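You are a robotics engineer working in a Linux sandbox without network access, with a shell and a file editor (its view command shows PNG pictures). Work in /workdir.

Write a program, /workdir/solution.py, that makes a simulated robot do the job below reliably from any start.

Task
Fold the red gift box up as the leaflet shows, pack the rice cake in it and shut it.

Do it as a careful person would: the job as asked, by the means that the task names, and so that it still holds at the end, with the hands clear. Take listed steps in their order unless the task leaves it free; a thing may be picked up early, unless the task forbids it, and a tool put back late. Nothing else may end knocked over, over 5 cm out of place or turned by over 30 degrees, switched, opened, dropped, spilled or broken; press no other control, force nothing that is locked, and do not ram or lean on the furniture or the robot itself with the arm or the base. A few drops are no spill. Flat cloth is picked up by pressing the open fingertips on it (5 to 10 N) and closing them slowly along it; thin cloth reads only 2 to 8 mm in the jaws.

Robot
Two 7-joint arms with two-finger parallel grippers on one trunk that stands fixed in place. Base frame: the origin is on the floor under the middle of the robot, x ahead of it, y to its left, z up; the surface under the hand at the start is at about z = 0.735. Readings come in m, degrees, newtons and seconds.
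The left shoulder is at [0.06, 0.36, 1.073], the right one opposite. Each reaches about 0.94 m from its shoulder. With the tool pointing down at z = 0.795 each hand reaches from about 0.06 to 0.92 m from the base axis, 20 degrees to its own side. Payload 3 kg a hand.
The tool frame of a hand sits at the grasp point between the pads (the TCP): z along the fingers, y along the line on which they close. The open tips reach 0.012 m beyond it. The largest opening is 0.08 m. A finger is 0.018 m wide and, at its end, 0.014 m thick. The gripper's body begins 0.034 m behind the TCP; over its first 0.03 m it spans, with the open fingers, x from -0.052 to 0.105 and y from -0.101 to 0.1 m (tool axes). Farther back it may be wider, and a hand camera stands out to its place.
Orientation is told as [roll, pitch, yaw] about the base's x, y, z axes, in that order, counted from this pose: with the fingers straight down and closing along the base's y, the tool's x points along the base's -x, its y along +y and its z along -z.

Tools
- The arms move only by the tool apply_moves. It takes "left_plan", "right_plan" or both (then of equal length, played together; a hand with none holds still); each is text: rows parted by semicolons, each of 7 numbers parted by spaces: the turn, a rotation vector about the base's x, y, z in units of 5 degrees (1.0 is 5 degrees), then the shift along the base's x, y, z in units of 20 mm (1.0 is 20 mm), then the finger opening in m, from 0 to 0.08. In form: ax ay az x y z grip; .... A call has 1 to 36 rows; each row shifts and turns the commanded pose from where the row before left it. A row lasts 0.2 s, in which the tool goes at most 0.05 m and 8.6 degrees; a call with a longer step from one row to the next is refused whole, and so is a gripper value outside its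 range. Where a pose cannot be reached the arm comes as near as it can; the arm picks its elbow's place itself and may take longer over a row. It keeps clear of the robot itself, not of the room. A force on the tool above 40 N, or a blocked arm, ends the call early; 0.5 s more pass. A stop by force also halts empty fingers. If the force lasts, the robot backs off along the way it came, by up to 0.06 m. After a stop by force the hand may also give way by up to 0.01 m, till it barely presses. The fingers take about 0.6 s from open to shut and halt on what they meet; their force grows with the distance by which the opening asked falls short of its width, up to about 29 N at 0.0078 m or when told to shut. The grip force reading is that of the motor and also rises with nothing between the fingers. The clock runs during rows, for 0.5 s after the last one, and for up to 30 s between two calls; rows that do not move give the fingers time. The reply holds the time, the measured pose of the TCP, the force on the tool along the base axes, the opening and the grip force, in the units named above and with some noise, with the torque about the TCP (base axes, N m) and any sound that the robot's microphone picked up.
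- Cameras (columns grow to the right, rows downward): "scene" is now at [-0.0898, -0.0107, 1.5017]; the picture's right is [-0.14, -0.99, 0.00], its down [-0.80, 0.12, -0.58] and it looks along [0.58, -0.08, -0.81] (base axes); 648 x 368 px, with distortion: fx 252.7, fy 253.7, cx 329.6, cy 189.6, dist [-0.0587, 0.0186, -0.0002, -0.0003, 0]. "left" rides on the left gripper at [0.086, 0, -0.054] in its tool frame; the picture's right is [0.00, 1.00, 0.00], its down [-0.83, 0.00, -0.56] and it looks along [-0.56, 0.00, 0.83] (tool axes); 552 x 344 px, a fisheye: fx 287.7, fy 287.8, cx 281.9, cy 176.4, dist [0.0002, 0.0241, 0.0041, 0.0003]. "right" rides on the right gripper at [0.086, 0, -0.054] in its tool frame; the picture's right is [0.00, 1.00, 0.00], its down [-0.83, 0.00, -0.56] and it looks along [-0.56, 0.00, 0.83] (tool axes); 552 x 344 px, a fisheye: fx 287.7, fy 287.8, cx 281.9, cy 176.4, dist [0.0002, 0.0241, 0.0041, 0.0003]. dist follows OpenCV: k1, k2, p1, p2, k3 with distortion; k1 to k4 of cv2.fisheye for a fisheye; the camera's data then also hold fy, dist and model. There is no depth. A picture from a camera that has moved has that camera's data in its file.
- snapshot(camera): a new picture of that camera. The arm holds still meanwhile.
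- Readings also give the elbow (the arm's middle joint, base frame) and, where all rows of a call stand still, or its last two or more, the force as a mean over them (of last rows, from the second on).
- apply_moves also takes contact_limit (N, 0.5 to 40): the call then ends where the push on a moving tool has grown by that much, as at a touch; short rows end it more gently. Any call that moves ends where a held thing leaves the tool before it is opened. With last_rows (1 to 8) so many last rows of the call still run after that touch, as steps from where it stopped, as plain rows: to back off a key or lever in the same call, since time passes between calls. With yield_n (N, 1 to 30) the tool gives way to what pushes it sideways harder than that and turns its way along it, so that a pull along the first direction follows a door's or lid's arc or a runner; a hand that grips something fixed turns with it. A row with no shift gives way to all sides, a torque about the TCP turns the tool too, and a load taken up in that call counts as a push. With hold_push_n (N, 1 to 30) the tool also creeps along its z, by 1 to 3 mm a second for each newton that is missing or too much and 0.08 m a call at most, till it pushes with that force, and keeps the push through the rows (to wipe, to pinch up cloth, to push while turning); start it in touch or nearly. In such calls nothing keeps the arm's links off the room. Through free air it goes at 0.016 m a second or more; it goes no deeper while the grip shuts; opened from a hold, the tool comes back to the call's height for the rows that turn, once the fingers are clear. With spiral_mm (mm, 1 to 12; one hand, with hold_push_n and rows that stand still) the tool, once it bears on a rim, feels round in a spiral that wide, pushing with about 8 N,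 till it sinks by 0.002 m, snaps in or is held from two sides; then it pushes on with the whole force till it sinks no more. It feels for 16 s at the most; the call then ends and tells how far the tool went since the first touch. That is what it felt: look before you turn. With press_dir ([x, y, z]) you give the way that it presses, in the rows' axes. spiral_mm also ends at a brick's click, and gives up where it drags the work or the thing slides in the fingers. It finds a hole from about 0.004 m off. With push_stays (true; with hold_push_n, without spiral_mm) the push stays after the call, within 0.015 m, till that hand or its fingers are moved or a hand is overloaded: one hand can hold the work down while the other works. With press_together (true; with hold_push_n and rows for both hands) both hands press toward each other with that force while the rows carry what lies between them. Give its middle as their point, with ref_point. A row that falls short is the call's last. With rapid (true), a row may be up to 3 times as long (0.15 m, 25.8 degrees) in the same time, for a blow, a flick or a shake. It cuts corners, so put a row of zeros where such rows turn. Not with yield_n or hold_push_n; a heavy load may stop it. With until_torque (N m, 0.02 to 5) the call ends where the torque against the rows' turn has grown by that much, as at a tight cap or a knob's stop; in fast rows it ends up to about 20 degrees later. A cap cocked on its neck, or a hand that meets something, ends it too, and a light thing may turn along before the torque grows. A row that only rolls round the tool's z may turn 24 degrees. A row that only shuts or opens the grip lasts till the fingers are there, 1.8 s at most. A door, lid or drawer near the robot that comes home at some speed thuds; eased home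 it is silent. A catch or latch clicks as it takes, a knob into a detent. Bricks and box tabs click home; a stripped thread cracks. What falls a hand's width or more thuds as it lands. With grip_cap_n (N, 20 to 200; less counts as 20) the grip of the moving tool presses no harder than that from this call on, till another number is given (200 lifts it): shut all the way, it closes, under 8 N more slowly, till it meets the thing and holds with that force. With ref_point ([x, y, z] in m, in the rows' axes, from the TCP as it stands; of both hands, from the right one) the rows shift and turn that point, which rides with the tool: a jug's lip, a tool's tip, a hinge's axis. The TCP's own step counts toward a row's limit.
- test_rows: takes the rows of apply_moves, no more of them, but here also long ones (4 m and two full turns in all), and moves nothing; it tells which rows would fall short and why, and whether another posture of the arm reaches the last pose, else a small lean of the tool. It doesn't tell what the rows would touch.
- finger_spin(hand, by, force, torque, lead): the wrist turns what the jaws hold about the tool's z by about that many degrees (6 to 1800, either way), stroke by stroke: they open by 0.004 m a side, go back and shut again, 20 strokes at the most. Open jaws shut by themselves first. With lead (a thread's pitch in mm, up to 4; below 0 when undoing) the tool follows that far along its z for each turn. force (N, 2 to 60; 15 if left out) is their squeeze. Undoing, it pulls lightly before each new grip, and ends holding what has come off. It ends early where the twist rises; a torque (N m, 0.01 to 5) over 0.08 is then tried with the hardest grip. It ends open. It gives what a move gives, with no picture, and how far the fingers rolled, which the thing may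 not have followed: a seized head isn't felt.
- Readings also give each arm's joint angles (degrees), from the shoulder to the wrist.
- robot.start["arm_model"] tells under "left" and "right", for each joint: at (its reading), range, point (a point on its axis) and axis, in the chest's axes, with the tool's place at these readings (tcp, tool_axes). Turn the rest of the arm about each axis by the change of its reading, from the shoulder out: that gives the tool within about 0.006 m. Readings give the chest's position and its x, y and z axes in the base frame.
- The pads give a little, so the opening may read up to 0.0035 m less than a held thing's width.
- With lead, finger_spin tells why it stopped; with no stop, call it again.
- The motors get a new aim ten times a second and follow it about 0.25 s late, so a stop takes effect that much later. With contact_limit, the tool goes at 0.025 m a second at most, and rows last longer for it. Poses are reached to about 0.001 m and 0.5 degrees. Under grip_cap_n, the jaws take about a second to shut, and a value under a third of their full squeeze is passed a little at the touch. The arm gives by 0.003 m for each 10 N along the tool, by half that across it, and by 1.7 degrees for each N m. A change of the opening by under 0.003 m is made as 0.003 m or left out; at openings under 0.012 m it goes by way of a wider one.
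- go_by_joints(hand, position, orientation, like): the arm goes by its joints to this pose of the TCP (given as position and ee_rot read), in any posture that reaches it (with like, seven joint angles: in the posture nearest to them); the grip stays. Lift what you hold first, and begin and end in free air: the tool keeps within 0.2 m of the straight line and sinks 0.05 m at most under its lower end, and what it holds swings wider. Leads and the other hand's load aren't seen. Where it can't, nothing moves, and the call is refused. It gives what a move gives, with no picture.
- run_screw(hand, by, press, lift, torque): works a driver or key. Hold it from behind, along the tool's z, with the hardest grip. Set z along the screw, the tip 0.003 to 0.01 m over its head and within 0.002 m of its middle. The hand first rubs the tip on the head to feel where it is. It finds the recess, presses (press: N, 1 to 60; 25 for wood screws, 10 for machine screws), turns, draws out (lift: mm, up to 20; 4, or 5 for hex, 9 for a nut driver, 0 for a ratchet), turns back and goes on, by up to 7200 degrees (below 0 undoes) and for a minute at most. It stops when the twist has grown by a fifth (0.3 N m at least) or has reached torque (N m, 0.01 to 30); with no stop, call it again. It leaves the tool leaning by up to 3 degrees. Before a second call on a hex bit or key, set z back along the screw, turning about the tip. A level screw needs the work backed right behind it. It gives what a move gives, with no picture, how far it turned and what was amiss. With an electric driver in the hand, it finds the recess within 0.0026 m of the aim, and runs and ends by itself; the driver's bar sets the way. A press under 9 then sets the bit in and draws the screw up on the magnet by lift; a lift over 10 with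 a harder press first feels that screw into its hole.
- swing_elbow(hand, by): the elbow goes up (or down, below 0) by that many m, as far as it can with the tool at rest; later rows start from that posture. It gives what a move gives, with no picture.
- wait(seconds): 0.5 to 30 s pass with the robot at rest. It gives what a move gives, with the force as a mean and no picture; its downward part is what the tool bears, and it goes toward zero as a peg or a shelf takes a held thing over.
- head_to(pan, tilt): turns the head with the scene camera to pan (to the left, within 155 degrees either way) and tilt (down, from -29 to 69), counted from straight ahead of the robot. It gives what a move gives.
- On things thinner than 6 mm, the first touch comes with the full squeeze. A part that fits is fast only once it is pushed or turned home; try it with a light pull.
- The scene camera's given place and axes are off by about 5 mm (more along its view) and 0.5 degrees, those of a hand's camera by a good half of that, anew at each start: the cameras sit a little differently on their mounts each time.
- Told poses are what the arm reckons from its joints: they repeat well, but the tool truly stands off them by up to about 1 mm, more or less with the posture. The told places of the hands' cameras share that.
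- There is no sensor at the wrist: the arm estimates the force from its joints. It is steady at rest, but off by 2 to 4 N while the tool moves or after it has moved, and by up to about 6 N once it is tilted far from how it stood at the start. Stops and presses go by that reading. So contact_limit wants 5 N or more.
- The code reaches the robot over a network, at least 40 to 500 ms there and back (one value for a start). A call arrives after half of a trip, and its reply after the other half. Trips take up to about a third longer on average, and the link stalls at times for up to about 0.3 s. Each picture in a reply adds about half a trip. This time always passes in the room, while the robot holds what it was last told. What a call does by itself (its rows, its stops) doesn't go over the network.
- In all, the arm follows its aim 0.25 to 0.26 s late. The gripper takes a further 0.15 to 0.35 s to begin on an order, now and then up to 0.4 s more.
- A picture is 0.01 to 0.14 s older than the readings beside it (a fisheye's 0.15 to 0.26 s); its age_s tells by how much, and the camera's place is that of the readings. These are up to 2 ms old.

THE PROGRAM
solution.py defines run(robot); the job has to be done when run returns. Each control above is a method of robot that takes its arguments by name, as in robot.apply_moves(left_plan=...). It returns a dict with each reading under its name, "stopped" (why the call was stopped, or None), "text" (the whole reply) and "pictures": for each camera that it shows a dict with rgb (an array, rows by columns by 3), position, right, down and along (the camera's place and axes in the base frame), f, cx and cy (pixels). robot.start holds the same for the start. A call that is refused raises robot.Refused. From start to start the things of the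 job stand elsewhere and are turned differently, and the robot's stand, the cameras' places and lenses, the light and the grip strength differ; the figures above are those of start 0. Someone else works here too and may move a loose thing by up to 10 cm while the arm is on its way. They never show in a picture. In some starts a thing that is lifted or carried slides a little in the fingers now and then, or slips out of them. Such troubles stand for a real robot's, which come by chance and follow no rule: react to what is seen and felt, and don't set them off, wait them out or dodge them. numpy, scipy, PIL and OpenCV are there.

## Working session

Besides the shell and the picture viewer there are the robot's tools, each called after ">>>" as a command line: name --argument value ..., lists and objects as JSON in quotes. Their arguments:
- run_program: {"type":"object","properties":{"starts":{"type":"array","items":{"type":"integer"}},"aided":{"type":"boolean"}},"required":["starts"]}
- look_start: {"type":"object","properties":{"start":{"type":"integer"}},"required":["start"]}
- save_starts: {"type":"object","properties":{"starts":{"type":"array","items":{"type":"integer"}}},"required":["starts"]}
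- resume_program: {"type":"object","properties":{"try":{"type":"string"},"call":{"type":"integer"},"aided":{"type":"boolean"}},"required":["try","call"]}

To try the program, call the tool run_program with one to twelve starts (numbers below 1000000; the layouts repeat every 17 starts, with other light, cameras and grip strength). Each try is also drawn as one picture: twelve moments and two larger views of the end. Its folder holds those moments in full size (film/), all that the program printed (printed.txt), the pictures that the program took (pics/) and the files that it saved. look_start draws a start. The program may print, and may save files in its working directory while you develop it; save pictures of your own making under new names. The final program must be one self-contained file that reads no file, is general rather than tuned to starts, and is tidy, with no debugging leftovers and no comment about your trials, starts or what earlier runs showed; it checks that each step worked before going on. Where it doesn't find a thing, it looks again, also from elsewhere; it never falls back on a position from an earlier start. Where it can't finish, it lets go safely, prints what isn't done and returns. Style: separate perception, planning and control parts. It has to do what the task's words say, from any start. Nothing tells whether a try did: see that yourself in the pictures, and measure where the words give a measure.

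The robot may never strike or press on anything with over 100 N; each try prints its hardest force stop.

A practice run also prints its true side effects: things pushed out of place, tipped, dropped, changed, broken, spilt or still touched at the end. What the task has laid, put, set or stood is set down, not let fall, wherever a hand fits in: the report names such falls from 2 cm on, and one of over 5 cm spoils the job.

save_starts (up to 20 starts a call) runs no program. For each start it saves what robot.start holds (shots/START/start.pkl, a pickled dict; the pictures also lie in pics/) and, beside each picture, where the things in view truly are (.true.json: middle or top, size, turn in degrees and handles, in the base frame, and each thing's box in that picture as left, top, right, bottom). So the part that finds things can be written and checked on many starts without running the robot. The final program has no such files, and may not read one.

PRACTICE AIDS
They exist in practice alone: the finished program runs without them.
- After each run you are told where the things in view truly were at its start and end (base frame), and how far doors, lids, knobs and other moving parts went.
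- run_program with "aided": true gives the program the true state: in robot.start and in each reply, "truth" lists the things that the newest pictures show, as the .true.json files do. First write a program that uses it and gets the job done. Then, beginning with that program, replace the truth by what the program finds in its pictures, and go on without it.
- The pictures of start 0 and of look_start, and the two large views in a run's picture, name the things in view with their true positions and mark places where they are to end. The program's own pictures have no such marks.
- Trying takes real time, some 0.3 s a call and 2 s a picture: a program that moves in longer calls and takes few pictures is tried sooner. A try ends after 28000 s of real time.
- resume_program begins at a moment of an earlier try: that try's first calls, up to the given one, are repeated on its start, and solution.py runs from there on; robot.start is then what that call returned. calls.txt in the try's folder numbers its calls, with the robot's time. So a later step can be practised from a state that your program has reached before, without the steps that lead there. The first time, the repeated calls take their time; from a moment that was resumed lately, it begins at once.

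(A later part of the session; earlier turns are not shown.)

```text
truly, parts that move: red gift box right inner wall turns from 90 (shut) to 0 (open) degrees: -0 at the start, -0 to -0 on the way, 0 at the end; red gift box right wall top turns from 90 (shut) to 0 (open) degrees: -0 at the start, -0 to -0 on the way, 0 at the end; red gift box right outer wall turns from 90 (shut) to 0 (open) degrees: 0 at the start, 0 to 0 on the way, 0 at the end; red gift box right back ear turns from 90 (shut) to 0 (open) degrees: 0 at the start, -0.1 to 0 on the way, 0 at the end; red gift box right front ear turns from 90 (shut) to 0 (open) degrees: -0 at the start, -0 to -0 on the way, 0 at the end; red gift box right lid wing turns from 90 (shut) to 0 (open) degrees: 0 at the start, 0 to 0 on the way, 0 at the end; red gift box left lid wing turns from 90 (shut) to 0 (open) degrees: 0 at the start, 0 to 0 on the way, 0 at the end; red gift box left inner wall turns from 90 (shut) to 0 (open) degrees: -0 at the start, -0 to -0 on the way, 0 at the end
Trying to ease the back crease: a hand fell short.
Trying to ease the back crease: a hand fell short.
Trying to ease the back crease: a hand fell short.
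Stopped: could not ease the back crease. Not done: front and back wall, ears and outer walls, inner walls, opening the lid, packing the rice cake, lid wings and tuck flap, shutting the lid.

start 209: the program ran to its end; ended at 375 s after 217 calls; force stops 0; side effects: none; picture: runs/053_start209/film.png
truly, at the start (base frame, m): red gift box middle [0.464, -0.135, 0.745], turned -88.0 degrees; rice cake middle [0.605, 0.141, 0.765], turned 11.0 degrees; red gift box inside top [0.468, -0.135, 0.747], turned -88.0 degrees; red gift box right back ear middle [0.543, -0.247, 0.745], turned to 0.0 degrees (shut 90.0, open 0.0); red gift box right lid wing middle [0.618, -0.237, 0.745], turned to 0.0 degrees (shut 90.0, open 0.0); red gift box right inner wall middle [0.472, -0.328, 0.745], turned to -0.0 degrees (shut 90.0, open 0.0); red gift box right wall top middle [0.471, -0.296, 0.745], turned to -0.0 degrees (shut 90.0, open 0.0); red gift box right outer wall middle [0.469, -0.263, 0.745], turned to 0.0 degrees (shut 90.0, open 0.0); red gift box right front ear middle [0.394, -0.253, 0.745], turned to -0.0 degrees (shut 90.0, open 0.0); red gift box back wall middle [0.54, -0.132, 0.745], turned to -0.0 degrees (shut 90.0, open 0.0); red gift box lid middle [0.615, -0.129, 0.745], turned to -0.0 degrees (shut 90.0, open 0.0); gift box work board middle [0.649, -0.128, 0.739], turned -88.0 degrees; red gift box left lid wing middle [0.61, -0.021, 0.745], turned to 0.0 degrees (shut 90.0, open 0.0); red gift box tuck flap middle [0.685, -0.126, 0.745], turned to -0.0 degrees (shut 90.0, open 0.0); red gift box left back ear middle [0.534, -0.017, 0.745], turned to 0.0 degrees (shut 90.0, open 0.0); red gift box front wall middle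 [0.389, -0.138, 0.745], turned to 0.0 degrees (shut 90.0, open 0.0)
truly, at the end (base frame, m): red gift box right wall top middle [0.47, -0.252, 0.805], turned to 86.3 degrees (shut 90.0, open 0.0); red gift box left wall top middle [0.465, -0.061, 0.805], turned to 86.2 degrees (shut 90.0, open 0.0); red gift box right outer wall middle [0.47, -0.255, 0.775], turned to 89.5 degrees (shut 90.0, open 0.0); red gift box left outer wall middle [0.465, -0.058, 0.775], turned to 89.5 degrees (shut 90.0, open 0.0); red gift box right inner wall middle [0.47, -0.248, 0.776], turned to 93.0 degrees (shut 90.0, open 0.0); red gift box left inner wall middle [0.465, -0.065, 0.776], turned to 93.1 degrees (shut 90.0, open 0.0); red gift box lid middle [0.469, -0.156, 0.803], turned to 91.3 degrees (shut 90.0, open 0.0); red gift box front wall middle [0.421, -0.158, 0.775], turned to 89.5 degrees (shut 90.0, open 0.0); gift box work board middle [0.65, -0.128, 0.739], turned -88.0 degrees; gift box leaflet middle [0.828, -0.121, 0.877], turned -88.0 degrees
truly, parts that move: red gift box right back ear turns from 90 (shut) to 0 (open) degrees: 0 at the start, -0.1 to 89.8 on the way, 89.4 at the end; red gift box right lid wing turns from 90 (shut) to 0 (open) degrees: 0 at the start, -0.9 to 106 on the way, 88.9 at the end; red gift box right inner wall turns from 90 (shut) to 0 (open) degrees: -0 at the start, -0 to 108 on the way, 93 at the end; red gift box right wall top turns from 90 (shut) to 0 (open) degrees: -0 at the start, -0 to 92.4 on the way, 86.3 at the end; red gift box right outer wall turns from 90 (shut) to 0 (open) degrees: 0 at the start, 0 to 90.4 on the way, 89.5 at the end; red gift box right front ear turns from 90 (shut) to 0 (open) degrees: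 -0 at the start, -0 to 89.8 on the way, 89.4 at the end; red gift box back wall turns from 90 (shut) to 0 (open) degrees: -0 at the start, -0 to 98.6 on the way, 89.9 at the end; red gift box lid turns from 90 (shut) to 0 (open) degrees: -0 at the start, -51.6 to 91.3 on the way, 91.3 at the end
The box is folded, packed and shut.

start 210: the program ran to its end; ended at 370 s after 216 calls; force stops 0; side effects: none; picture: runs/053_start210/film.png
truly, at the start (base frame, m): red gift box middle [0.434, -0.14, 0.745], turned -91.0 degrees; rice cake middle [0.545, 0.095, 0.765], turned 59.0 degrees; red gift box inside top [0.438, -0.14, 0.747], turned -91.0 degrees; red gift box left inner wall middle [0.439, 0.053, 0.745], turned to -0.0 degrees (shut 90.0, open 0.0); red gift box left wall top middle [0.438, 0.021, 0.745], turned to -0.0 degrees (shut 90.0, open 0.0); red gift box left outer wall middle [0.437, -0.012, 0.745], turned to 0.0 degrees (shut 90.0, open 0.0); red gift box left back ear middle [0.511, -0.026, 0.745], turned to 0.0 degrees (shut 90.0, open 0.0); red gift box right back ear middle [0.506, -0.256, 0.745], turned to 0.0 degrees (shut 90.0, open 0.0); red gift box right lid wing middle [0.581, -0.251, 0.745], turned to 0.0 degrees (shut 90.0, open 0.0); red gift box right outer wall middle [0.431, -0.268, 0.745], turned to 0.0 degrees (shut 90.0, open 0.0); red gift box right wall top middle [0.43, -0.3, 0.745], turned to -0.0 degrees (shut 90.0, open 0.0); red gift box left front ear middle [0.362, -0.023, 0.745], turned to -0.0 degrees (shut 90.0, open 0.0); red gift box left lid wing middle [0.587, -0.035, 0.745], turned to 0.0 degrees (shut 90.0, open 0.0); red gift box right inner wall middle [0.429, -0.332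, 0.745], turned to -0.0 degrees (shut 90.0, open 0.0); red gift box back wall middle [0.51, -0.141, 0.745], turned to -0.0 degrees (shut 90.0, open 0.0); red gift box lid middle [0.585, -0.143, 0.745], turned to -0.0 degrees (shut 90.0, open 0.0)
truly, at the end (base frame, m): red gift box left wall top middle [0.454, -0.11, 0.805], turned to 86.4 degrees (shut 90.0, open 0.0); red gift box right wall top middle [0.454, -0.3, 0.805], turned to 87.7 degrees (shut 90.0, open 0.0); red gift box left outer wall middle [0.454, -0.106, 0.775], turned to 89.5 degrees (shut 90.0, open 0.0); red gift box right outer wall middle [0.454, -0.303, 0.775], turned to 89.5 degrees (shut 90.0, open 0.0); red gift box left lid wing middle [0.456, -0.118, 0.782], turned to 88.9 degrees (shut 90.0, open 0.0); red gift box left inner wall middle [0.454, -0.113, 0.776], turned to 92.9 degrees (shut 90.0, open 0.0); red gift box right inner wall middle [0.454, -0.296, 0.776], turned to 91.6 degrees (shut 90.0, open 0.0); red gift box lid middle [0.455, -0.205, 0.803], turned to 91.5 degrees (shut 90.0, open 0.0); red gift box tuck flap middle [0.41, -0.205, 0.776], turned to 88.0 degrees (shut 90.0, open 0.0); red gift box front wall middle [0.407, -0.205, 0.775], turned to 89.4 degrees (shut 90.0, open 0.0); gift box work board middle [0.619, -0.144, 0.739], turned -91.0 degrees; gift box leaflet middle [0.798, -0.148, 0.877], turned -91.0 degrees
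truly, parts that move: red gift box left inner wall turns from 90 (shut) to 0 (open) degrees: -0 at the start, -0 to 109.8 on the way, 92.9 at the end; red gift box left wall top turns from 90 (shut) to 0 (open) degrees: -0 at the start, -0.3 to 98.4 on the way, 86.4 at the end; red gift box left outer wall turns from 90 (shut) to 0 (open) degrees: 0 at the start, 0 to 90.5 on the way, 89.5 at the end; red gift box left back ear turns from 90 (shut) to 0 (open) degrees: 0 at the start, 0 to 90.6 on the way, 89.4 at the end; red gift box right back ear turns from 90 (shut) to 0 (open) degrees: 0 at the start, -0.1 to 90 on the way, 89.4 at the end; red gift box right lid wing turns from 90 (shut) to 0 (open) degrees: 0 at the start, -0.4 to 113.6 on the way, 88.9 at the end; red gift box right outer wall turns from 90 (shut) to 0 (open) degrees: 0 at the start, 0 to 90.4 on the way, 89.5 at the end; red gift box right wall top turns from 90 (shut) to 0 (open) degrees: -0 at the start, -0 to 92.3 on the way, 87.7 at the end
The box is folded, packed and shut.

start 211: the program ran to its end; ended at 489 s after 240 calls; force stops 0; side effects: none; picture: runs/053_start211/film.png
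truly, at the start (base frame, m): red gift box middle [0.617, -0.108, 0.745], turned -43.0 degrees; rice cake middle [0.569, 0.121, 0.765], turned 51.0 degrees; red gift box inside top [0.62, -0.105, 0.747], turned -43.0 degrees; red gift box right front ear middle [0.65, -0.241, 0.745], turned to -0.0 degrees (shut 90.0, open 0.0); red gift box front wall middle [0.565, -0.163, 0.745], turned to 0.0 degrees (shut 90.0, open 0.0); red gift box right outer wall middle [0.71, -0.195, 0.745], turned to 0.0 degrees (shut 90.0, open 0.0); red gift box right wall top middle [0.734, -0.218, 0.745], turned to -0.0 degrees (shut 90.0, open 0.0); red gift box right inner wall middle [0.758, -0.24, 0.745], turned to -0.0 degrees (shut 90.0, open 0.0); red gift box left inner wall middle [0.476, 0.024, 0.745], turned to -0.0 degrees (shut 90.0, open 0.0); red gift box left wall top middle [0.5, 0.002, 0.745], turned to -0.0 degrees (shut 90.0, open 0.0); red gift box left back ear middle [0.584, 0.025, 0.745], turned to 0.0 degrees (shut 90.0, open 0.0); red gift box left lid wing middle [0.641, 0.076, 0.745], turned to 0.0 degrees (shut 90.0, open 0.0); red gift box right back ear middle [0.752, -0.132, 0.745], turned to 0.0 degrees (shut 90.0, open 0.0); red gift box left outer wall middle [0.524, -0.02, 0.745], turned to 0.0 degrees (shut 90.0, open 0.0); red gift box left front ear middle [0.482, -0.083, 0.745], turned to -0.0 degrees (shut 90.0, open 0.0); red gift box back wall middle [0.669, -0.052, 0.745], turned to -0.0 degrees (shut 90.0, open 0.0)
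truly, at the end (base frame, m): red gift box right wall top middle [0.549, -0.131, 0.805], turned to 81.1 degrees (shut 90.0, open 0.0); red gift box left wall top middle [0.564, 0.058, 0.805], turned to 83.6 degrees (shut 90.0, open 0.0); red gift box right outer wall middle [0.549, -0.135, 0.775], turned to 89.6 degrees (shut 90.0, open 0.0); red gift box left outer wall middle [0.564, 0.062, 0.775], turned to 89.6 degrees (shut 90.0, open 0.0); red gift box right inner wall middle [0.55, -0.128, 0.777], turned to 98.1 degrees (shut 90.0, open 0.0); red gift box left inner wall middle [0.564, 0.055, 0.776], turned to 95.6 degrees (shut 90.0, open 0.0); red gift box lid middle [0.558, -0.037, 0.803], turned to 91.5 degrees (shut 90.0, open 0.0); red gift box front wall middle [0.51, -0.033, 0.775], turned to 89.5 degrees (shut 90.0, open 0.0); gift box leaflet middle [0.866, 0.157, 0.877], turned -43.0 degrees; gift box work board middle [0.744, 0.027, 0.739], turned -43.0 degrees
truly, parts that move: red gift box right front ear turns from 90 (shut) to 0 (open) degrees: -0 at the start, -0 to 90 on the way, 89.4 at the end; red gift box front wall turns from 90 (shut) to 0 (open) degrees: 0 at the start, -0.8 to 89.5 on the way, 89.5 at the end; red gift box right outer wall turns from 90 (shut) to 0 (open) degrees: 0 at the start, 0 to 90.4 on the way, 89.6 at the end; red gift box right wall top turns from 90 (shut) to 0 (open) degrees: -0 at the start, -0.2 to 91.5 on the way, 81.1 at the end; red gift box right inner wall turns from 90 (shut) to 0 (open) degrees: -0 at the start, -0 to 109.8 on the way, 98.1 at the end; red gift box left inner wall turns from 90 (shut) to 0 (open) degrees: -0 at the start, -0 to 109 on the way, 95.6 at the end; red gift box left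 wall top turns from 90 (shut) to 0 (open) degrees: -0 at the start, -0 to 98 on the way, 83.6 at the end; red gift box left back ear turns from 90 (shut) to 0 (open) degrees: 0 at the start, -0.2 to 90.4 on the way, 89.4 at the end
The box is folded, packed and shut.

start 213: the program ran to its end; ended at 394 s after 215 calls; force stops 0; side effects: none; picture: runs/053_start213/film.png
truly, at the start (base frame, m): red gift box middle [0.431, -0.131, 0.745], turned -91.0 degrees; rice cake middle [0.556, 0.11, 0.765], turned 127.0 degrees; red gift box inside top [0.435, -0.131, 0.747], turned -91.0 degrees; red gift box right inner wall middle [0.428, -0.324, 0.745], turned to -0.0 degrees (shut 90.0, open 0.0); red gift box right wall top middle [0.429, -0.292, 0.745], turned to -0.0 degrees (shut 90.0, open 0.0); red gift box right outer wall middle [0.429, -0.259, 0.745], turned to 0.0 degrees (shut 90.0, open 0.0); red gift box right back ear middle [0.504, -0.247, 0.745], turned to 0.0 degrees (shut 90.0, open 0.0); red gift box right lid wing middle [0.579, -0.242, 0.745], turned to 0.0 degrees (shut 90.0, open 0.0); red gift box right front ear middle [0.355, -0.245, 0.745], turned to -0.0 degrees (shut 90.0, open 0.0); red gift box back wall middle [0.507, -0.132, 0.745], turned to -0.0 degrees (shut 90.0, open 0.0); red gift box lid middle [0.582, -0.134, 0.745], turned to -0.0 degrees (shut 90.0, open 0.0); red gift box front wall middle [0.356, -0.13, 0.745], turned to 0.0 degrees (shut 90.0, open 0.0); gift box work board middle [0.616, -0.134, 0.739], turned -91.0 degrees; red gift box tuck flap middle [0.653, -0.135, 0.745], turned to -0.0 degrees (shut 90.0, open 0.0); red gift box left lid wing middle [0.583, -0.025, 0.745],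 turned to 0.0 degrees (shut 90.0, open 0.0); red gift box left inner wall middle [0.435, 0.062, 0.745], turned to -0.0 degrees (shut 90.0, open 0.0)
truly, at the end (base frame, m): red gift box left wall top middle [0.471, -0.057, 0.805], turned to 82.4 degrees (shut 90.0, open 0.0); red gift box right wall top middle [0.459, -0.247, 0.805], turned to 81.6 degrees (shut 90.0, open 0.0); red gift box left outer wall middle [0.471, -0.054, 0.775], turned to 89.6 degrees (shut 90.0, open 0.0); red gift box right outer wall middle [0.459, -0.251, 0.775], turned to 89.6 degrees (shut 90.0, open 0.0); red gift box left inner wall middle [0.47, -0.061, 0.777], turned to 96.8 degrees (shut 90.0, open 0.0); red gift box right inner wall middle [0.459, -0.244, 0.777], turned to 97.7 degrees (shut 90.0, open 0.0); red gift box lid middle [0.466, -0.153, 0.803], turned to 91.5 degrees (shut 90.0, open 0.0); red gift box tuck flap middle [0.422, -0.15, 0.776], turned to 88.0 degrees (shut 90.0, open 0.0); red gift box front wall middle [0.418, -0.15, 0.775], turned to 89.5 degrees (shut 90.0, open 0.0); gift box work board middle [0.617, -0.134, 0.739], turned -91.0 degrees; gift box leaflet middle [0.795, -0.137, 0.877], turned -91.0 degrees
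truly, parts that move: red gift box right inner wall turns from 90 (shut) to 0 (open) degrees: -0 at the start, -0 to 109.7 on the way, 97.7 at the end; red gift box right wall top turns from 90 (shut) to 0 (open) degrees: -0 at the start, -0 to 92.4 on the way, 81.6 at the end; red gift box right outer wall turns from 90 (shut) to 0 (open) degrees: 0 at the start, 0 to 90.4 on the way, 89.6 at the end; red gift box right back ear turns from 90 (shut) to 0 (open) degrees: 0 at the start, -0.1 to 90 on the way, 89.4 at the end; red gift box right lid wing turns from 90 (shut) to 0 (open) degrees: 0 at the start, -0.5 to 106.4 on the way, 88.9 at the end; red gift box right front ear turns from 90 (shut) to 0 (open) degrees: -0 at the start, -0 to 90 on the way, 89.4 at the end; red gift box back wall turns from 90 (shut) to 0 (open) degrees: -0 at the start, -0 to 98.2 on the way, 89.6 at the end; red gift box lid turns from 90 (shut) to 0 (open) degrees: -0 at the start, -51.5 to 91.5 on the way, 91.5 at the end
The box is folded, packed and shut.

start 214: the program ran to its end; ended at 97 s after 66 calls; force stops 1, the hardest at 40 N; side effects: gift roll broken; picture: runs/053_start214/film.png
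truly, at the start (base frame, m): red gift box middle [0.385, -0.126, 0.745], turned -89.0 degrees; rice cake middle [0.511, 0.109, 0.765], turned -166.0 degrees; red gift box inside top [0.389, -0.126, 0.747], turned -89.0 degrees; red gift box right inner wall middle [0.39, -0.319, 0.745], turned to -0.0 degrees (shut 90.0, open 0.0); red gift box right back ear middle [0.462, -0.239, 0.745], turned to 0.0 degrees (shut 90.0, open 0.0); red gift box right wall top middle [0.389, -0.287, 0.745], turned to -0.0 degrees (shut 90.0, open 0.0); red gift box right outer wall middle [0.388, -0.254, 0.745], turned to 0.0 degrees (shut 90.0, open 0.0); red gift box right lid wing middle [0.538, -0.23, 0.745], turned to 0.0 degrees (shut 90.0, open 0.0); red gift box right front ear middle [0.313, -0.243, 0.745], turned to -0.0 degrees (shut 90.0, open 0.0); red gift box back wall middle [0.461, -0.124, 0.745], turned to -0.0 degrees (shut 90.0, open 0.0); red gift box lid middle [0.535, -0.122, 0.745], turned to -0.0 degrees (shut 90.0, open 0.0); red gift box left lid wing middle [0.532, -0.014, 0.745], turned to 0.0 degrees (shut 90.0, open 0.0); gift box leaflet middle [0.748, -0.117, 0.877], turned -89.0 degrees; gift box work board middle [0.57, -0.121, 0.739], turned -89.0 degrees; red gift box tuck flap middle [0.606, -0.12, 0.745], turned to -0.0 degrees (shut 90.0, open 0.0); red gift box front wall middle [0.309, -0.128, 0.745], turned to 0.0 degrees (shut 90.0, open 0.0)
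truly, at the end (base frame, m): red gift box middle [0.385, -0.126, 0.745], turned -89.0 degrees; rice cake middle [0.511, 0.111, 0.765], turned -161.0 degrees; red gift box inside top [0.389, -0.126, 0.747], turned -89.0 degrees; red gift box left lid wing middle [0.532, -0.014, 0.745], turned to 0.0 degrees (shut 90.0, open 0.0); red gift box left back ear middle [0.456, -0.009, 0.745], turned to 0.0 degrees (shut 90.0, open 0.0); red gift box left inner wall middle [0.38, 0.067, 0.745], turned to -0.0 degrees (shut 90.0, open 0.0); red gift box left wall top middle [0.381, 0.035, 0.745], turned to -0.0 degrees (shut 90.0, open 0.0); red gift box left outer wall middle [0.382, 0.002, 0.745], turned to 0.0 degrees (shut 90.0, open 0.0); red gift box right inner wall middle [0.39, -0.319, 0.745], turned to -0.0 degrees (shut 90.0, open 0.0); red gift box right wall top middle [0.389, -0.287, 0.745], turned to -0.0 degrees (shut 90.0, open 0.0); red gift box right back ear middle [0.462, -0.239, 0.745], turned to 0.0 degrees (shut 90.0, open 0.0); red gift box left front ear middle [0.307, -0.013, 0.745], turned to -0.0 degrees (shut 90.0, open 0.0); red gift box right outer wall middle [0.388, -0.254, 0.745], turned to 0.0 degrees (shut 90.0, open 0.0); red gift box lid middle [0.535, -0.122, 0.745], turned to -0.0 degrees (shut 90.0, open 0.0); red gift box back wall middle [0.461, -0.124, 0.745], turned to -0.0 degrees (shut 90.0, open 0.0); gift box work board middle [0.57, -0.121, 0.739], turned -89.0 degrees
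truly, parts that move: red gift box right inner wall turns from 90 (shut) to 0 (open) degrees: -0 at the start, -0 to -0 on the way, -0 at the end; red gift box right back ear turns from 90 (shut) to 0 (open) degrees: 0 at the start, 0 to 0 on the way, 0 at the end; red gift box right wall top turns from 90 (shut) to 0 (open) degrees: -0 at the start, -0 to -0 on the way, -0 at the end; red gift box right outer wall turns from 90 (shut) to 0 (open) degrees: 0 at the start, 0 to 0 on the way, 0 at the end; red gift box right lid wing turns from 90 (shut) to 0 (open) degrees: 0 at the start, 0 to 0 on the way, 0 at the end; red gift box right front ear turns from 90 (shut) to 0 (open) degrees: -0 at the start, -0 to -0 on the way, 0 at the end; red gift box back wall turns from 90 (shut) to 0 (open) degrees: -0 at the start, -0 to -0 on the way, -0 at the end; red gift box lid turns from 90 (shut) to 0 (open) degrees: -0 at the start, -0 to -0 on the way, -0 at the end
Trying to pick the rice cake up: it has not worked yet.
Trying to pick the rice cake up: it has not worked yet.
Trying to pick the rice cake up: it has not worked yet.
Stopped: could not pick the rice cake up. Not done: finding the things, front and back wall, ears and outer walls, inner walls, opening the lid, packing the rice cake, lid wings and tuck flap, shutting the lid.

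start 215: the program ran to its end; ended at 399 s after 218 calls; force stops 0; side effects: none; picture: runs/053_start215/film.png
truly, at the start (base frame, m): red gift box middle [0.421, -0.139, 0.745], turned -89.0 degrees; rice cake middle [0.598, 0.118, 0.765], turned 64.0 degrees; red gift box inside top [0.425, -0.139, 0.747], turned -89.0 degrees; red gift box right inner wall middle [0.423, -0.332, 0.745], turned to -0.0 degrees (shut 90.0, open 0.0); red gift box right wall top middle [0.423, -0.3, 0.745], turned to -0.0 degrees (shut 90.0, open 0.0); red gift box right back ear middle [0.497, -0.253, 0.745], turned to 0.0 degrees (shut 90.0, open 0.0); red gift box right outer wall middle [0.422, -0.267, 0.745], turned to 0.0 degrees (shut 90.0, open 0.0); red gift box right lid wing middle [0.572, -0.246, 0.745], turned to 0.0 degrees (shut 90.0, open 0.0); red gift box right front ear middle [0.348, -0.255, 0.745], turned to -0.0 degrees (shut 90.0, open 0.0); red gift box back wall middle [0.497, -0.138, 0.745], turned to -0.0 degrees (shut 90.0, open 0.0); red gift box lid middle [0.571, -0.137, 0.745], turned to -0.0 degrees (shut 90.0, open 0.0); gift box work board middle [0.606, -0.137, 0.739], turned -89.0 degrees; red gift box tuck flap middle [0.642, -0.137, 0.745], turned to -0.0 degrees (shut 90.0, open 0.0); red gift box left lid wing middle [0.569, -0.029, 0.745], turned to 0.0 degrees (shut 90.0, open 0.0); red gift box left inner wall middle [0.418, 0.053, 0.745], turned to -0.0 degrees (shut 90.0, open 0.0); red gift box left back ear middle [0.494, -0.023, 0.745], turned to 0.0 degrees (shut 90.0, open 0.0)
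truly, at the end (base frame, m): red gift box left wall top middle [0.472, -0.06, 0.805], turned to 87.1 degrees (shut 90.0, open 0.0); red gift box right wall top middle [0.48, -0.25, 0.805], turned to 85.9 degrees (shut 90.0, open 0.0); red gift box left outer wall middle [0.472, -0.057, 0.775], turned to 89.5 degrees (shut 90.0, open 0.0); red gift box right outer wall middle [0.48, -0.254, 0.775], turned to 89.5 degrees (shut 90.0, open 0.0); red gift box right inner wall middle [0.48, -0.247, 0.776], turned to 93.4 degrees (shut 90.0, open 0.0); red gift box left inner wall middle [0.472, -0.064, 0.776], turned to 92.2 degrees (shut 90.0, open 0.0); red gift box lid middle [0.477, -0.155, 0.803], turned to 91.5 degrees (shut 90.0, open 0.0); red gift box front wall middle [0.429, -0.157, 0.775], turned to 89.5 degrees (shut 90.0, open 0.0); gift box work board middle [0.606, -0.137, 0.739], turned -89.0 degrees; gift box leaflet middle [0.785, -0.135, 0.877], turned -89.0 degrees
truly, parts that move: red gift box right inner wall turns from 90 (shut) to 0 (open) degrees: -0 at the start, -0 to 109.5 on the way, 93.4 at the end; red gift box right wall top turns from 90 (shut) to 0 (open) degrees: -0 at the start, -0 to 92 on the way, 85.9 at the end; red gift box right back ear turns from 90 (shut) to 0 (open) degrees: 0 at the start, -0.1 to 90 on the way, 89.4 at the end; red gift box right outer wall turns from 90 (shut) to 0 (open) degrees: 0 at the start, 0 to 90.4 on the way, 89.5 at the end; red gift box right lid wing turns from 90 (shut) to 0 (open) degrees: 0 at the start, -1.1 to 111.8 on the way, 88.9 at the end; red gift box right front ear turns from 90 (shut) to 0 (open) degrees: -0 at the start, -0 to 90 on the way, 89.4 at the end; red gift box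 back wall turns from 90 (shut) to 0 (open) degrees: -0 at the start, -0 to 97.9 on the way, 89 at the end; red gift box lid turns from 90 (shut) to 0 (open) degrees: -0 at the start, -51.8 to 91.5 on the way, 91.5 at the end
The box is folded, packed and shut.

start 217: the program ran to its end; ended at 380 s after 221 calls; force stops 0; side effects: none; picture: runs/053_start217/film.png
truly, at the start (base frame, m): red gift box middle [0.42, -0.109, 0.745], turned -89.0 degrees; rice cake middle [0.524, 0.124, 0.765], turned -92.0 degrees; red gift box inside top [0.424, -0.109, 0.747], turned -89.0 degrees; red gift box right inner wall middle [0.425, -0.302, 0.745], turned to -0.0 degrees (shut 90.0, open 0.0); red gift box right wall top middle [0.424, -0.27, 0.745], turned to -0.0 degrees (shut 90.0, open 0.0); red gift box right outer wall middle [0.423, -0.237, 0.745], turned to 0.0 degrees (shut 90.0, open 0.0); red gift box right back ear middle [0.497, -0.222, 0.745], turned to 0.0 degrees (shut 90.0, open 0.0); red gift box right front ear middle [0.348, -0.226, 0.745], turned to -0.0 degrees (shut 90.0, open 0.0); red gift box right lid wing middle [0.572, -0.214, 0.745], turned to 0.0 degrees (shut 90.0, open 0.0); red gift box left inner wall middle [0.415, 0.083, 0.745], turned to -0.0 degrees (shut 90.0, open 0.0); red gift box back wall middle [0.496, -0.107, 0.745], turned to -0.0 degrees (shut 90.0, open 0.0); red gift box left wall top middle [0.416, 0.051, 0.745], turned to -0.0 degrees (shut 90.0, open 0.0); red gift box front wall middle [0.344, -0.111, 0.745], turned to 0.0 degrees (shut 90.0, open 0.0); red gift box left back ear middle [0.491, 0.008, 0.745], turned to 0.0 degrees (shut 90.0, open 0.0); red gift box left lid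 wing middle [0.567, 0.003, 0.745], turned to 0.0 degrees (shut 90.0, open 0.0); red gift box left outer wall middle [0.417, 0.019, 0.745], turned to 0.0 degrees (shut 90.0, open 0.0)
truly, at the end (base frame, m): red gift box left wall top middle [0.476, -0.086, 0.805], turned to 88.7 degrees (shut 90.0, open 0.0); red gift box right wall top middle [0.472, -0.276, 0.805], turned to 84.3 degrees (shut 90.0, open 0.0); red gift box left outer wall middle [0.476, -0.082, 0.775], turned to 89.5 degrees (shut 90.0, open 0.0); red gift box right outer wall middle [0.472, -0.279, 0.775], turned to 89.5 degrees (shut 90.0, open 0.0); red gift box left inner wall middle [0.476, -0.089, 0.776], turned to 90.6 degrees (shut 90.0, open 0.0); red gift box right inner wall middle [0.472, -0.272, 0.776], turned to 94.9 degrees (shut 90.0, open 0.0); red gift box lid middle [0.475, -0.181, 0.803], turned to 91.4 degrees (shut 90.0, open 0.0); gift box work board middle [0.605, -0.105, 0.739], turned -89.0 degrees; red gift box front wall middle [0.427, -0.18, 0.775], turned to 89.5 degrees (shut 90.0, open 0.0); gift box leaflet middle [0.784, -0.1, 0.877], turned -89.0 degrees
truly, parts that move: red gift box right inner wall turns from 90 (shut) to 0 (open) degrees: -0 at the start, -0 to 111.2 on the way, 94.9 at the end; red gift box right wall top turns from 90 (shut) to 0 (open) degrees: -0 at the start, -0 to 92.3 on the way, 84.3 at the end; red gift box right outer wall turns from 90 (shut) to 0 (open) degrees: 0 at the start, 0 to 90.4 on the way, 89.5 at the end; red gift box right back ear turns from 90 (shut) to 0 (open) degrees: 0 at the start, -0.1 to 89.8 on the way, 89.4 at the end; red gift box right front ear turns from 90 (shut) to 0 (open) degrees: -0 at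 the start, -0 to 89.8 on the way, 89.4 at the end; red gift box right lid wing turns from 90 (shut) to 0 (open) degrees: 0 at the start, -0.7 to 110.1 on the way, 88.9 at the end; red gift box left inner wall turns from 90 (shut) to 0 (open) degrees: -0 at the start, -0 to 109.1 on the way, 90.6 at the end; red gift box back wall turns from 90 (shut) to 0 (open) degrees: -0 at the start, -0 to 97.4 on the way, 89.5 at the end
The box is folded, packed and shut.

start 218: the program ran to its end; ended at 396 s after 217 calls; force stops 0; side effects: none; picture: runs/053_start218/film.png
truly, at the start (base frame, m): red gift box middle [0.383, -0.075, 0.745], turned -89.0 degrees; rice cake middle [0.549, 0.181, 0.765], turned -161.0 degrees; red gift box inside top [0.387, -0.075, 0.747], turned -89.0 degrees; red gift box right back ear middle [0.458, -0.189, 0.745], turned to 0.0 degrees (shut 90.0, open 0.0); red gift box right lid wing middle [0.534, -0.181, 0.745], turned to 0.0 degrees (shut 90.0, open 0.0); red gift box right wall top middle [0.384, -0.235, 0.745], turned to -0.0 degrees (shut 90.0, open 0.0); red gift box right inner wall middle [0.385, -0.267, 0.745], turned to -0.0 degrees (shut 90.0, open 0.0); red gift box right outer wall middle [0.384, -0.203, 0.745], turned to 0.0 degrees (shut 90.0, open 0.0); red gift box left inner wall middle [0.381, 0.118, 0.745], turned to -0.0 degrees (shut 90.0, open 0.0); red gift box back wall middle [0.459, -0.074, 0.745], turned to -0.0 degrees (shut 90.0, open 0.0); red gift box lid middle [0.533, -0.073, 0.745], turned to -0.0 degrees (shut 90.0, open 0.0); red gift box left lid wing middle [0.532, 0.035, 0.745], turned to 0.0 degrees (shut 90.0, open 0.0); red gift box left back ear middle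 [0.456, 0.041, 0.745], turned to 0.0 degrees (shut 90.0, open 0.0); red gift box left wall top middle [0.381, 0.086, 0.745], turned to -0.0 degrees (shut 90.0, open 0.0); gift box work board middle [0.568, -0.073, 0.739], turned -89.0 degrees; red gift box right front ear middle [0.309, -0.19, 0.745], turned to -0.0 degrees (shut 90.0, open 0.0)
truly, at the end (base frame, m): red gift box left wall top middle [0.441, -0.04, 0.805], turned to 81.3 degrees (shut 90.0, open 0.0); red gift box right wall top middle [0.441, -0.23, 0.805], turned to 82.6 degrees (shut 90.0, open 0.0); red gift box left outer wall middle [0.441, -0.037, 0.775], turned to 89.6 degrees (shut 90.0, open 0.0); red gift box right outer wall middle [0.441, -0.234, 0.775], turned to 89.6 degrees (shut 90.0, open 0.0); red gift box left inner wall middle [0.441, -0.044, 0.777], turned to 98.0 degrees (shut 90.0, open 0.0); red gift box right inner wall middle [0.441, -0.227, 0.777], turned to 96.6 degrees (shut 90.0, open 0.0); red gift box lid middle [0.442, -0.135, 0.803], turned to 91.2 degrees (shut 90.0, open 0.0); gift box work board middle [0.568, -0.073, 0.739], turned -89.0 degrees; red gift box front wall middle [0.395, -0.135, 0.775], turned to 89.4 degrees (shut 90.0, open 0.0); gift box leaflet middle [0.747, -0.071, 0.877], turned -89.0 degrees
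truly, parts that move: red gift box right back ear turns from 90 (shut) to 0 (open) degrees: 0 at the start, -0.3 to 90 on the way, 89.4 at the end; red gift box right lid wing turns from 90 (shut) to 0 (open) degrees: 0 at the start, -0.5 to 109.7 on the way, 88.9 at the end; red gift box right wall top turns from 90 (shut) to 0 (open) degrees: -0 at the start, -0 to 92 on the way, 82.6 at the end; red gift box right inner wall turns from 90 (shut) to 0 (open) degrees: -0 at the start, -0 to 109.6 on the way, 96.6 at the end; red gift box right outer wall turns from 90 (shut) to 0 (open) degrees: 0 at the start, 0 to 90.4 on the way, 89.6 at the end; red gift box left inner wall turns from 90 (shut) to 0 (open) degrees: -0 at the start, -0 to 110.4 on the way, 98 at the end; red gift box back wall turns from 90 (shut) to 0 (open) degrees: -0 at the start, -0 to 98.4 on the way, 91 at the end; red gift box lid turns from 90 (shut) to 0 (open) degrees: -0 at the start, -52 to 91.2 on the way, 91.2 at the end
The box is folded, packed and shut.

start 219: the program ran to its end; ended at 378 s after 195 calls; force stops 0; side effects: gift roll broken; picture: runs/053_start219/film.png
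truly, at the start (base frame, m): red gift box middle [0.364, -0.133, 0.745], turned -88.0 degrees; rice cake middle [0.507, 0.112, 0.765], turned 130.0 degrees; red gift box inside top [0.368, -0.132, 0.747], turned -88.0 degrees; red gift box right lid wing middle [0.517, -0.236, 0.745], turned to 0.0 degrees (shut 90.0, open 0.0); red gift box right back ear middle [0.442, -0.245, 0.745], turned to 0.0 degrees (shut 90.0, open 0.0); red gift box lid middle [0.514, -0.128, 0.745], turned to -0.0 degrees (shut 90.0, open 0.0); gift box leaflet middle [0.727, -0.121, 0.877], turned -88.0 degrees; red gift box right wall top middle [0.369, -0.293, 0.745], turned to -0.0 degrees (shut 90.0, open 0.0); red gift box right inner wall middle [0.37, -0.325, 0.745], turned to -0.0 degrees (shut 90.0, open 0.0); red gift box right outer wall middle [0.368, -0.261, 0.745], turned to 0.0 degrees (shut 90.0, open 0.0); red gift box tuck flap middle [0.585, -0.126, 0.745], turned to -0.0 degrees (shut 90.0, open 0.0); gift box work board middle [0.549, -0.127, 0.739], turned -88.0 degrees; red gift box back wall middle [0.44, -0.13, 0.745], turned to -0.0 degrees (shut 90.0, open 0.0); red gift box right front ear middle [0.293, -0.25, 0.745], turned to -0.0 degrees (shut 90.0, open 0.0); red gift box left lid wing middle [0.51, -0.02, 0.745], turned to 0.0 degrees (shut 90.0, open 0.0); red gift box front wall middle [0.288, -0.135, 0.745], turned to 0.0 degrees (shut 90.0, open 0.0)
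truly, at the end (base frame, m): red gift box middle [0.444, -0.229, 0.745], turned -93.0 degrees; rice cake middle [0.522, 0.08, 0.765], turned 128.0 degrees; red gift box inside top [0.448, -0.229, 0.747], turned -93.0 degrees; red gift box right lid wing middle [0.52, -0.341, 0.832], turned to 0.0 degrees (shut 90.0, open 0.0); red gift box left lid wing middle [0.519, -0.14, 0.848], turned to 75.5 degrees (shut 90.0, open 0.0); red gift box right wall top middle [0.439, -0.324, 0.805], turned to 89.3 degrees (shut 90.0, open 0.0); red gift box left wall top middle [0.449, -0.134, 0.805], turned to 86.4 degrees (shut 90.0, open 0.0); red gift box right outer wall middle [0.439, -0.327, 0.775], turned to 89.5 degrees (shut 90.0, open 0.0); red gift box left outer wall middle [0.449, -0.13, 0.775], turned to 89.5 degrees (shut 90.0, open 0.0); red gift box right inner wall middle [0.439, -0.32, 0.776], turned to 90.0 degrees (shut 90.0, open 0.0); red gift box left inner wall middle [0.449, -0.137, 0.776], turned to 92.9 degrees (shut 90.0, open 0.0); gift box work board middle [0.549, -0.127, 0.739], turned -88.0 degrees; red gift box tuck flap middle [0.583, -0.236, 0.875], turned to -1.5 degrees (shut 90.0, open 0.0); gift box leaflet middle [0.727, -0.121, 0.877], turned -88.0 degrees; red gift box lid middle [0.527, -0.233, 0.832], turned to -51.3 degrees (shut 90.0, open 0.0); red gift box back wall middle [0.491, -0.231, 0.775], turned to 89.3 degrees (shut 90.0, open 0.0)
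truly, parts that move: red gift box right lid wing turns from 90 (shut) to 0 (open) degrees: 0 at the start, -0.5 to 0.2 on the way, 0 at the end; red gift box right back ear turns from 90 (shut) to 0 (open) degrees: 0 at the start, -0.2 to 89.8 on the way, 89.4 at the end; red gift box lid turns from 90 (shut) to 0 (open) degrees: -0 at the start, -51.5 to 4 on the way, -51.3 at the end; red gift box right wall top turns from 90 (shut) to 0 (open) degrees: -0 at the start, -0 to 92.1 on the way, 89.3 at the end; red gift box right inner wall turns from 90 (shut) to 0 (open) degrees: -0 at the start, -0 to 109.4 on the way, 90 at the end; red gift box right outer wall turns from 90 (shut) to 0 (open) degrees: 0 at the start, 0 to 90.4 on the way, 89.5 at the end; red gift box tuck flap turns from 90 (shut) to 0 (open) degrees: -0 at the start, -1.5 to 2.1 on the way, -1.5 at the end; red gift box back wall turns from 90 (shut) to 0 (open) degrees: -0 at the start, -0 to 97.2 on the way, 89.3 at the end
Trying to ease the back crease: a hand fell short.
Trying to pick the rice cake up: it has not worked yet.
Trying to pick the rice cake up: it has not worked yet.
Trying to pick the rice cake up: it has not worked yet.
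Stopped: could not pick the rice cake up. Not done: packing the rice cake, lid wings and tuck flap, shutting the lid.
```

```bash
cd /workdir; export OMP_NUM_THREADS=1 OPENBLAS_NUM_THREADS=1; cut -c1-330 runs/053_start207/out.txt | sed -n 5,22p; echo; cut -c1-260 runs/053_start214/out.txt | sed -n 4,36p; echo; grep -n "fell short" runs/053_start219/out.txt | cut -c1-330; cut -c1-260 runs/053_start219/out.txt | tail -34 | head -14; cat dev/x2.py
```

```text
14 slide_forward+slide_forward+slide_forward t=25 d[-42.  -1.] y0 t0 |  | l[0. 1. 1.] g76.2/0 r[-2. -0.  1.] g75.7/0 
    look 17 0.6s guess[-1.  1. -0.] got[ 0. -1.  0.]  
18 touch_blank t=31 d[-0.  1.] y-0 t0 |  | l[-0.  1. -0.] g76.2/0 r[-5.  3. 24.] g75.7/0 
19 ease_back_crease t=33 d[-0.  1.] y-0 t0 |  | l[ 1.  1. -1.] g24.1/0 r[-3.  2. 18.] g75.7/0 left hand out of reach, approached as far as the arm can: row 6 (row 6: the arm would meet the other arm; short by 0.006 m and 1.0 degrees) TROUBLE a hand fell short
20  t=34 d[-0.  1.] y-0 t0 |  | l[1. 1. 0.] g24.1/0 r[-4.  1. 20.] g75.7/0 
Trying to ease the back crease: a hand fell short.
21 draw_back t=35 d[-0.  1.] y-0 t0 |  | l[1. 1. 0.] g24.1/0 r[-4.  1. 20.] g75.7/0 left hand out of reach, approached as far as the arm can: row 1 (row 1: the arm would meet the other arm; short by 0.019 m and 0.0 degrees) TROUBLE a hand fell short
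    look 24 3.2s guess[ 0. -1.  0.] got[-0. -2.  0.]  
25 touch_blank t=41 d[0. 2.] y-0 t0 |  | l[ 1.  1. -0.] g24.1/0 r[-3. -3. 18.] g75.7/0 
26 bear_down t=42 d[0. 2.] y-0 t0 |  | l[ 1.  1. -0.] g24.1/0 r[-4. -3. 22.] g75.7/0 
27 ease_back_crease t=43 d[0. 2.] y-0 t0 |  | l[ 1.  1. -0.] g24.1/0 r[-4. -3. 22.] g75.7/0 left hand out of reach, approached as far as the arm can: row 1 (row 1: the arm would meet the other arm; short by 0.007 m and 1.0 degrees) TROUBLE a hand fell short
28  t=44 d[0. 2.] y-0 t0 |  | l[ 1.  1. -0.] g24.1/0 r[-3. -3. 22.] g75.7/0 
Trying to ease the back crease: a hand fell short.
29 draw_back t=45 d[0. 2.] y-0 t0 |  | l[ 1.  1. -0.] g24.1/0 r[-3. -3. 21.] g75.7/0 left hand out of reach, approached as far as the arm can: row 1 (row 1: the arm would meet the other arm; short by 0.019 m and 0.0 degrees) TROUBLE a hand fell short
    look 32 3.2s guess[-0. -2.  0.] got[-0. -2.  1.]  
33 touch_blank t=52 d[0. 2.] y-1 t0 |  | l[ 1.  2. -1.] g24.1/0 r[-7. -1. 23.] g75.7/0 
34 ease_back_crease t=52 d[0. 2.] y-1 t0 |  | l[ 1.  2. -1.] g24.1/0 r[-7. -1. 23.] g75.7/0 left hand out of reach, approached as far as the arm can: row 1 (row 1: the arm would meet the other arm; short by 0.007 m and 1.0 degrees) TROUBLE a hand fell short
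35  t=54 d[0. 2.] y-1 t0 |  | l[ 1.  2. -1.] g24.1/0 r[-7. -1. 23.] g75.7/0 

    cake 14 [511. 109. 765.] t0 err [-2.  0. -2.  1.] 
15 over_cake t=23 d[-0.  1.] y-1 t0 |  | l[-0.  2.  0.] g72.1/0 r[0. 0. 1.] g75.9/0 
    cake 18 [511. 109. 765.] t0 err [-3. -0. -2.  1.] 
19 over_cake t=30 d[-0.  1.] y-1 t0 |  | l[-2.  1.  0.] g72.1/0 r[ 0. -0.  0.] g75.9/0 
    follow 22 [511. 109. 765.] t0 err [ 0.  0. -2.  1.] 
23 over_cake t=37 d[-0.  1.] y-1 t0 |  | l[0. 0. 1.] g72.1/0 r[-0.  0. -0.] g75.9/0 
24 astride_cake t=40 d[-0.  1.] y-1 t0 |  | l[-1. -0.  2.] g72.1/0 r[-0.  0. -0.] g75.9/0 
    follow 27 [511. 109. 765.] t0 err [-4. -0. -0.  2.] 
29 lift_cake t=46 d[-0.  1.] y-1 t0 |  | l[-0.  0. -1.] g33.9/1 r[ 0. -0.  0.] g75.9/0 STOP stopped in row 4 (left hand): the held thing left the tool; the commanded pose is now the measured one
30 set_cake_down t=50 d[-0.  1.] y-1 t0 |  | l[-1.  0. -1.] g60.2/0 r[ 0. -0. -0.] g75.9/0 
Trying to pick the rice cake up: it has not worked yet.
31 over_cake t=52 d[-0.  1.] y-1 t0 |  | l[-0.  0.  0.] g72.1/0 r[-1.  0. -0.] g75.9/0 
    cake 34 [510. 110. 765.] t0 err [-2.  0. -2.  3.] 
35 over_cake t=55 d[-0.  1.] y-1 t0 |  | l[-2.  1.  1.] g72.1/0 r[-0.  0. -1.] g75.9/0 
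    follow 38 [510. 110. 765.] t0 err [-2. -0. -3.  2.] 
39 over_cake t=58 d[-0.  1.] y-1 t0 |  | l[-1.  1.  0.] g72.1/0 r[ 0.  0. -1.] g75.9/0 
40 astride_cake t=61 d[-0.  1.] y-1 t0 |  | l[-1.  1.  0.] g72.1/0 r[ 0.  0. -1.] g75.9/0 
    follow 43 [510. 110. 765.] t0 err [-3. -2. -2.  2.] 
45 lift_cake t=67 d[-0.  1.] y-1 t0 |  | l[-1.  3.  1.] g34.7/0 r[-0.  0. -1.] g75.9/0 STOP stopped in row 3 (left hand): the held thing left the tool; the commanded pose is now the measured one
47 set_cake_down t=73 d[-0.  1.] y-1 t0 |  | l[-1.  1. -1.] g60.5/0 r[-1. -1. -2.] g75.9/0 STOP stopped in row 9 (left hand): the force on the tool passed its limit at 40 N (the readings are from after the 
Trying to pick the rice cake up: it has not worked yet.
48 over_cake t=74 d[-0.  1.] y-1 t0 |  | l[-2.  1.  1.] g72.4/0 r[-0. -1. -2.] g75.9/0 
    cake 51 [509. 110. 765.] t0 err [-2.  1. -2.  3.] 
52 over_cake t=78 d[-0.  1.] y-1 t0 |  | l[-0.  1.  1.] g72.4/0 r[-1. -1. -1.] g75.9/0 
    follow 55 [509. 110. 765.] t0 err [-2. -0. -4.  2.] 
56 over_cake t=80 d[-0.  1.] y-1 t0 |  | l[-1.  1.  1.] g72.4/0 r[-0. -1. -1.] g75.9/0 
57 astride_cake t=83 d[-0.  1.] y-1 t0 |  | l[-1.  1.  0.] g72.4/0 r[-0. -1. -1.] g75.9/0 
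    follow 60 [509. 110. 765.] t0 err [-4. -2. -3.  1.] 
62 lift_cake t=89 d[-0.  1.] y-1 t0 |  | l[-0.  1. -3.] g33.6/2 r[-0. -1. -0.] g75.9/0 STOP stopped in row 2 (left hand): the held thing left the tool; the commanded pose is now the measured one
63 set_cake_down t=93 d[-0.  1.] y-1 t0 |  | l[0. 0. 0.] g60.2/0 r[ 0.  0. -1.] g75.9/0 
Trying to pick the rice cake up: it has not worked yet.
Stopped: could not pick the rice cake up. Not done: finding the things, front and back wall, ears and outer walls, inner walls, opening the lid, packing the rice cake, lid wings and tuck flap, shutting the lid.
64  t=94 d[-0.  1.] y-1 t0 |  | l[0. 0. 0.] g60.2/0 r[ 0.  0. -1.] g75.9/0 

9:21 ease_back_crease t=35 d[-0.  1.] y0 t0 |  | l[0. 1. 1.] g23.5/0 r[-3. -3. 22.] g75.8/0 left hand out of reach, approached as far as the arm can: row 9 (row 9: the arm would meet the robot's body; short by 0.004 m and 0.0 degrees) TROUBLE a hand fell short
11:Trying to ease the back crease: a hand fell short.
145 over_cake t=316 d[-0.  0.] y-0 t0 |  | l[ 0.  2. -1.] g72.1/0 r[0. 1. 0.] g40.5/0 
    cake 148 [507. 112. 765.] t0 err [-2. -3. -1.  1.] 
149 over_cake t=319 d[-0.  0.] y-0 t0 |  | l[-1.  2. -1.] g72.1/0 r[ 0. -2.  0.] g40.5/0 
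    follow 152 [507. 112. 765.] t0 err [-3. -3. -1. -1.] 
153 over_cake t=321 d[-0.  0.] y-0 t0 |  | l[-1.  1. -1.] g72.1/0 r[ 1. -1. -0.] g40.5/0 
154 astride_cake t=324 d[-0.  0.] y-0 t0 |  | l[1. 1. 0.] g72.1/0 r[ 1. -0. -0.] g40.5/0 
    follow 157 [507. 112. 765.] t0 err [-3. -3. -1. -3.] 
159 lift_cake t=329 d[-0.  0.] y-0 t0 |  | l[0. 2. 2.] g34.7/0 r[ 1.  1. -0.] g40.5/0 STOP stopped in row 6 (left hand): the held thing left the tool; the commanded pose is now the measured one
160 set_cake_down t=334 d[-0.  0.] y-0 t0 |  | l[ 0.  2. -1.] g59.7/0 r[ 2. -0. -0.] g40.5/0 
Trying to pick the rice cake up: it has not worked yet.
161 over_cake t=335 d[-0.  0.] y-0 t0 |  | l[ 1.  1. -0.] g71.6/0 r[ 2. -2. -0.] g40.5/0 
    cake 164 [504. 109. 765.] t0 err [-1. -1. -2. -1.] 
165 over_cake t=339 d[-0.  0.] y-0 t0 |  | l[-0. -1. -1.] g71.6/0 r[ 3. -1. -0.] g40.5/0 
    follow 168 [504. 109. 765.] t0 err [-1. -1. -2. -1.] 
import json,glob,sys,numpy as np
for run in sorted(sum([glob.glob('/workdir/runs/'+p) for p in sys.argv[1:]],[])):
    try: L=[json.loads(l) for l in open(run+'/log.jsonl')]
    except Exception: continue
    print(run.split('/')[-1]); prev=None; cake=None; show=0; R={}
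    for r in L:
        for t in r.get('truth',[]):
            if t['name']=='rice cake': cake=t
        old=dict(R); R.update(r)
        a=r.get('args',{}); p=a.get('left_plan')
        if not p or not cake: continue
        rows=np.array([[float(x) for x in w.split()] for w in p.split(';')]); g=rows[:,6]*1000
        near=np.linalg.norm(np.array(R['left_position'])-cake['centre'])<0.04
        if near and R['left_finger_gap']<0.046:
            seq=[]; 
            for x,m in zip(g,np.abs(rows[:,:6]).sum(1)>1e-3):
                k='%.1f%s'%(x,'m'*int(m))
                if seq and seq[-1][0]==k: seq[-1][1]+=1
                else: seq.append([k,1])
            print('  ',r['n'],'t%.1f-%.1f'%(old.get('time_s',0),R['time_s']),'from %.1f'%(old.get('left_finger_gap',0)*1000),' '.join('%sx%d'%tuple(s) for s in seq),'->%.1f/%.1f'%(R['left_finger_gap']*1000,R['left_grip_force']),'F',R['left_force'],'dz%.0f'%((R['left_position'][2]-cake['centre'][2])*1000),'cz%.0f t%d'%(cake['centre'][2]*1000,cake['tilt']),{k:v for k,v in a.items() if 'plan' not in k} or '',(R['stopped'] or '')[:60])
```

```bash
cd /workdir; cat dev/g4.py; for d in runs/04[7-9]* runs/05[0-2]*; do echo "== $d"; cut -c1-230 $d/printed.txt; done | head -150
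```

```text
import numpy as np
def run(robot):
    out=[]
    def rd(r): out.append('%.1f/%.1f%s@%.1f'%(r['left_finger_gap']*1000,r['left_grip_force'],'!' if r['stopped'] else '',r['time_s'])); return r
    def rows(*gs,**k): return robot.apply_moves(left_plan=';'.join('0 0 0 0 0 %g %g'%((g[1]/20,g[0]/1000) if isinstance(g,tuple) else (0,g/1000)) for g in gs),**k)
    def dn(*gs): return [(g,-6/len(gs)) for g in gs]
    U=[72,(72,6)]
    for name,a,b in eval(ORDER):
        out.append('| '+name); rows(*a); rd(rows(*b)); rd(robot.wait(seconds=0.5)); r=rd(robot.wait(seconds=1))
        if r['left_finger_gap']<0.037 and r['left_grip_force']<3.5: break
    rows(72); print('X',*out)
== runs/047_start103
== runs/047_start116
== runs/047_start14
== runs/047_start31
== runs/048_start14
X | 80 33.4/10.6!@20.6 33.4/10.7@21.7 33.4/10.1@23.4 | mov 33.6/8.6!@27.1 33.6/8.9@28.3 33.6/8.9@30.0 | 54 35.0/2.5!@33.3 31.7/3.7@34.5 34.4/2.2@36.2
== runs/049_start14
X | air 72.0/0.0@18.7 46.0/0.1@20.1 46.0 46.0 46.0 46.0 46.0 46.0/0.1@22.7 | air 72.0/0.0@24.2 46.0/0.0@25.7 46.0 46.0 46.0 46.0 46.0 46.0/0.0@28.4 | 38.4 72.0/0.0@30.2 36.9/2.3!@31.5 36.9 37.7 37.6 37.6 37.6 37.6/4.9@34.0 | ramp 
== runs/050_start14
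X | ramp 35.5/9.3@20.4 35.5/8.9@21.6 35.5/9.2@23.3 | ramp 35.7/8.4@26.9 35.7/8.4@28.1 35.7/8.3@29.7 | ramp 35.5/10.2@33.7 35.3/9.0@34.9 35.3/8.5@36.6 | slow 35.0/1.7!@41.4 28.1/14.6@42.6 34.6/0.1@44.3
== runs/051_start116
X | ramp 34.6/9.5@21.0 34.8/3.1@22.4 34.6/2.2@24.3
== runs/052_start116
X | back 35.5/5.9@21.5 35.0/4.7@22.9 35.0/4.4@24.8 | back 32.8/24.5@28.4 34.7/3.0@29.8 34.7/2.4@31.7
```

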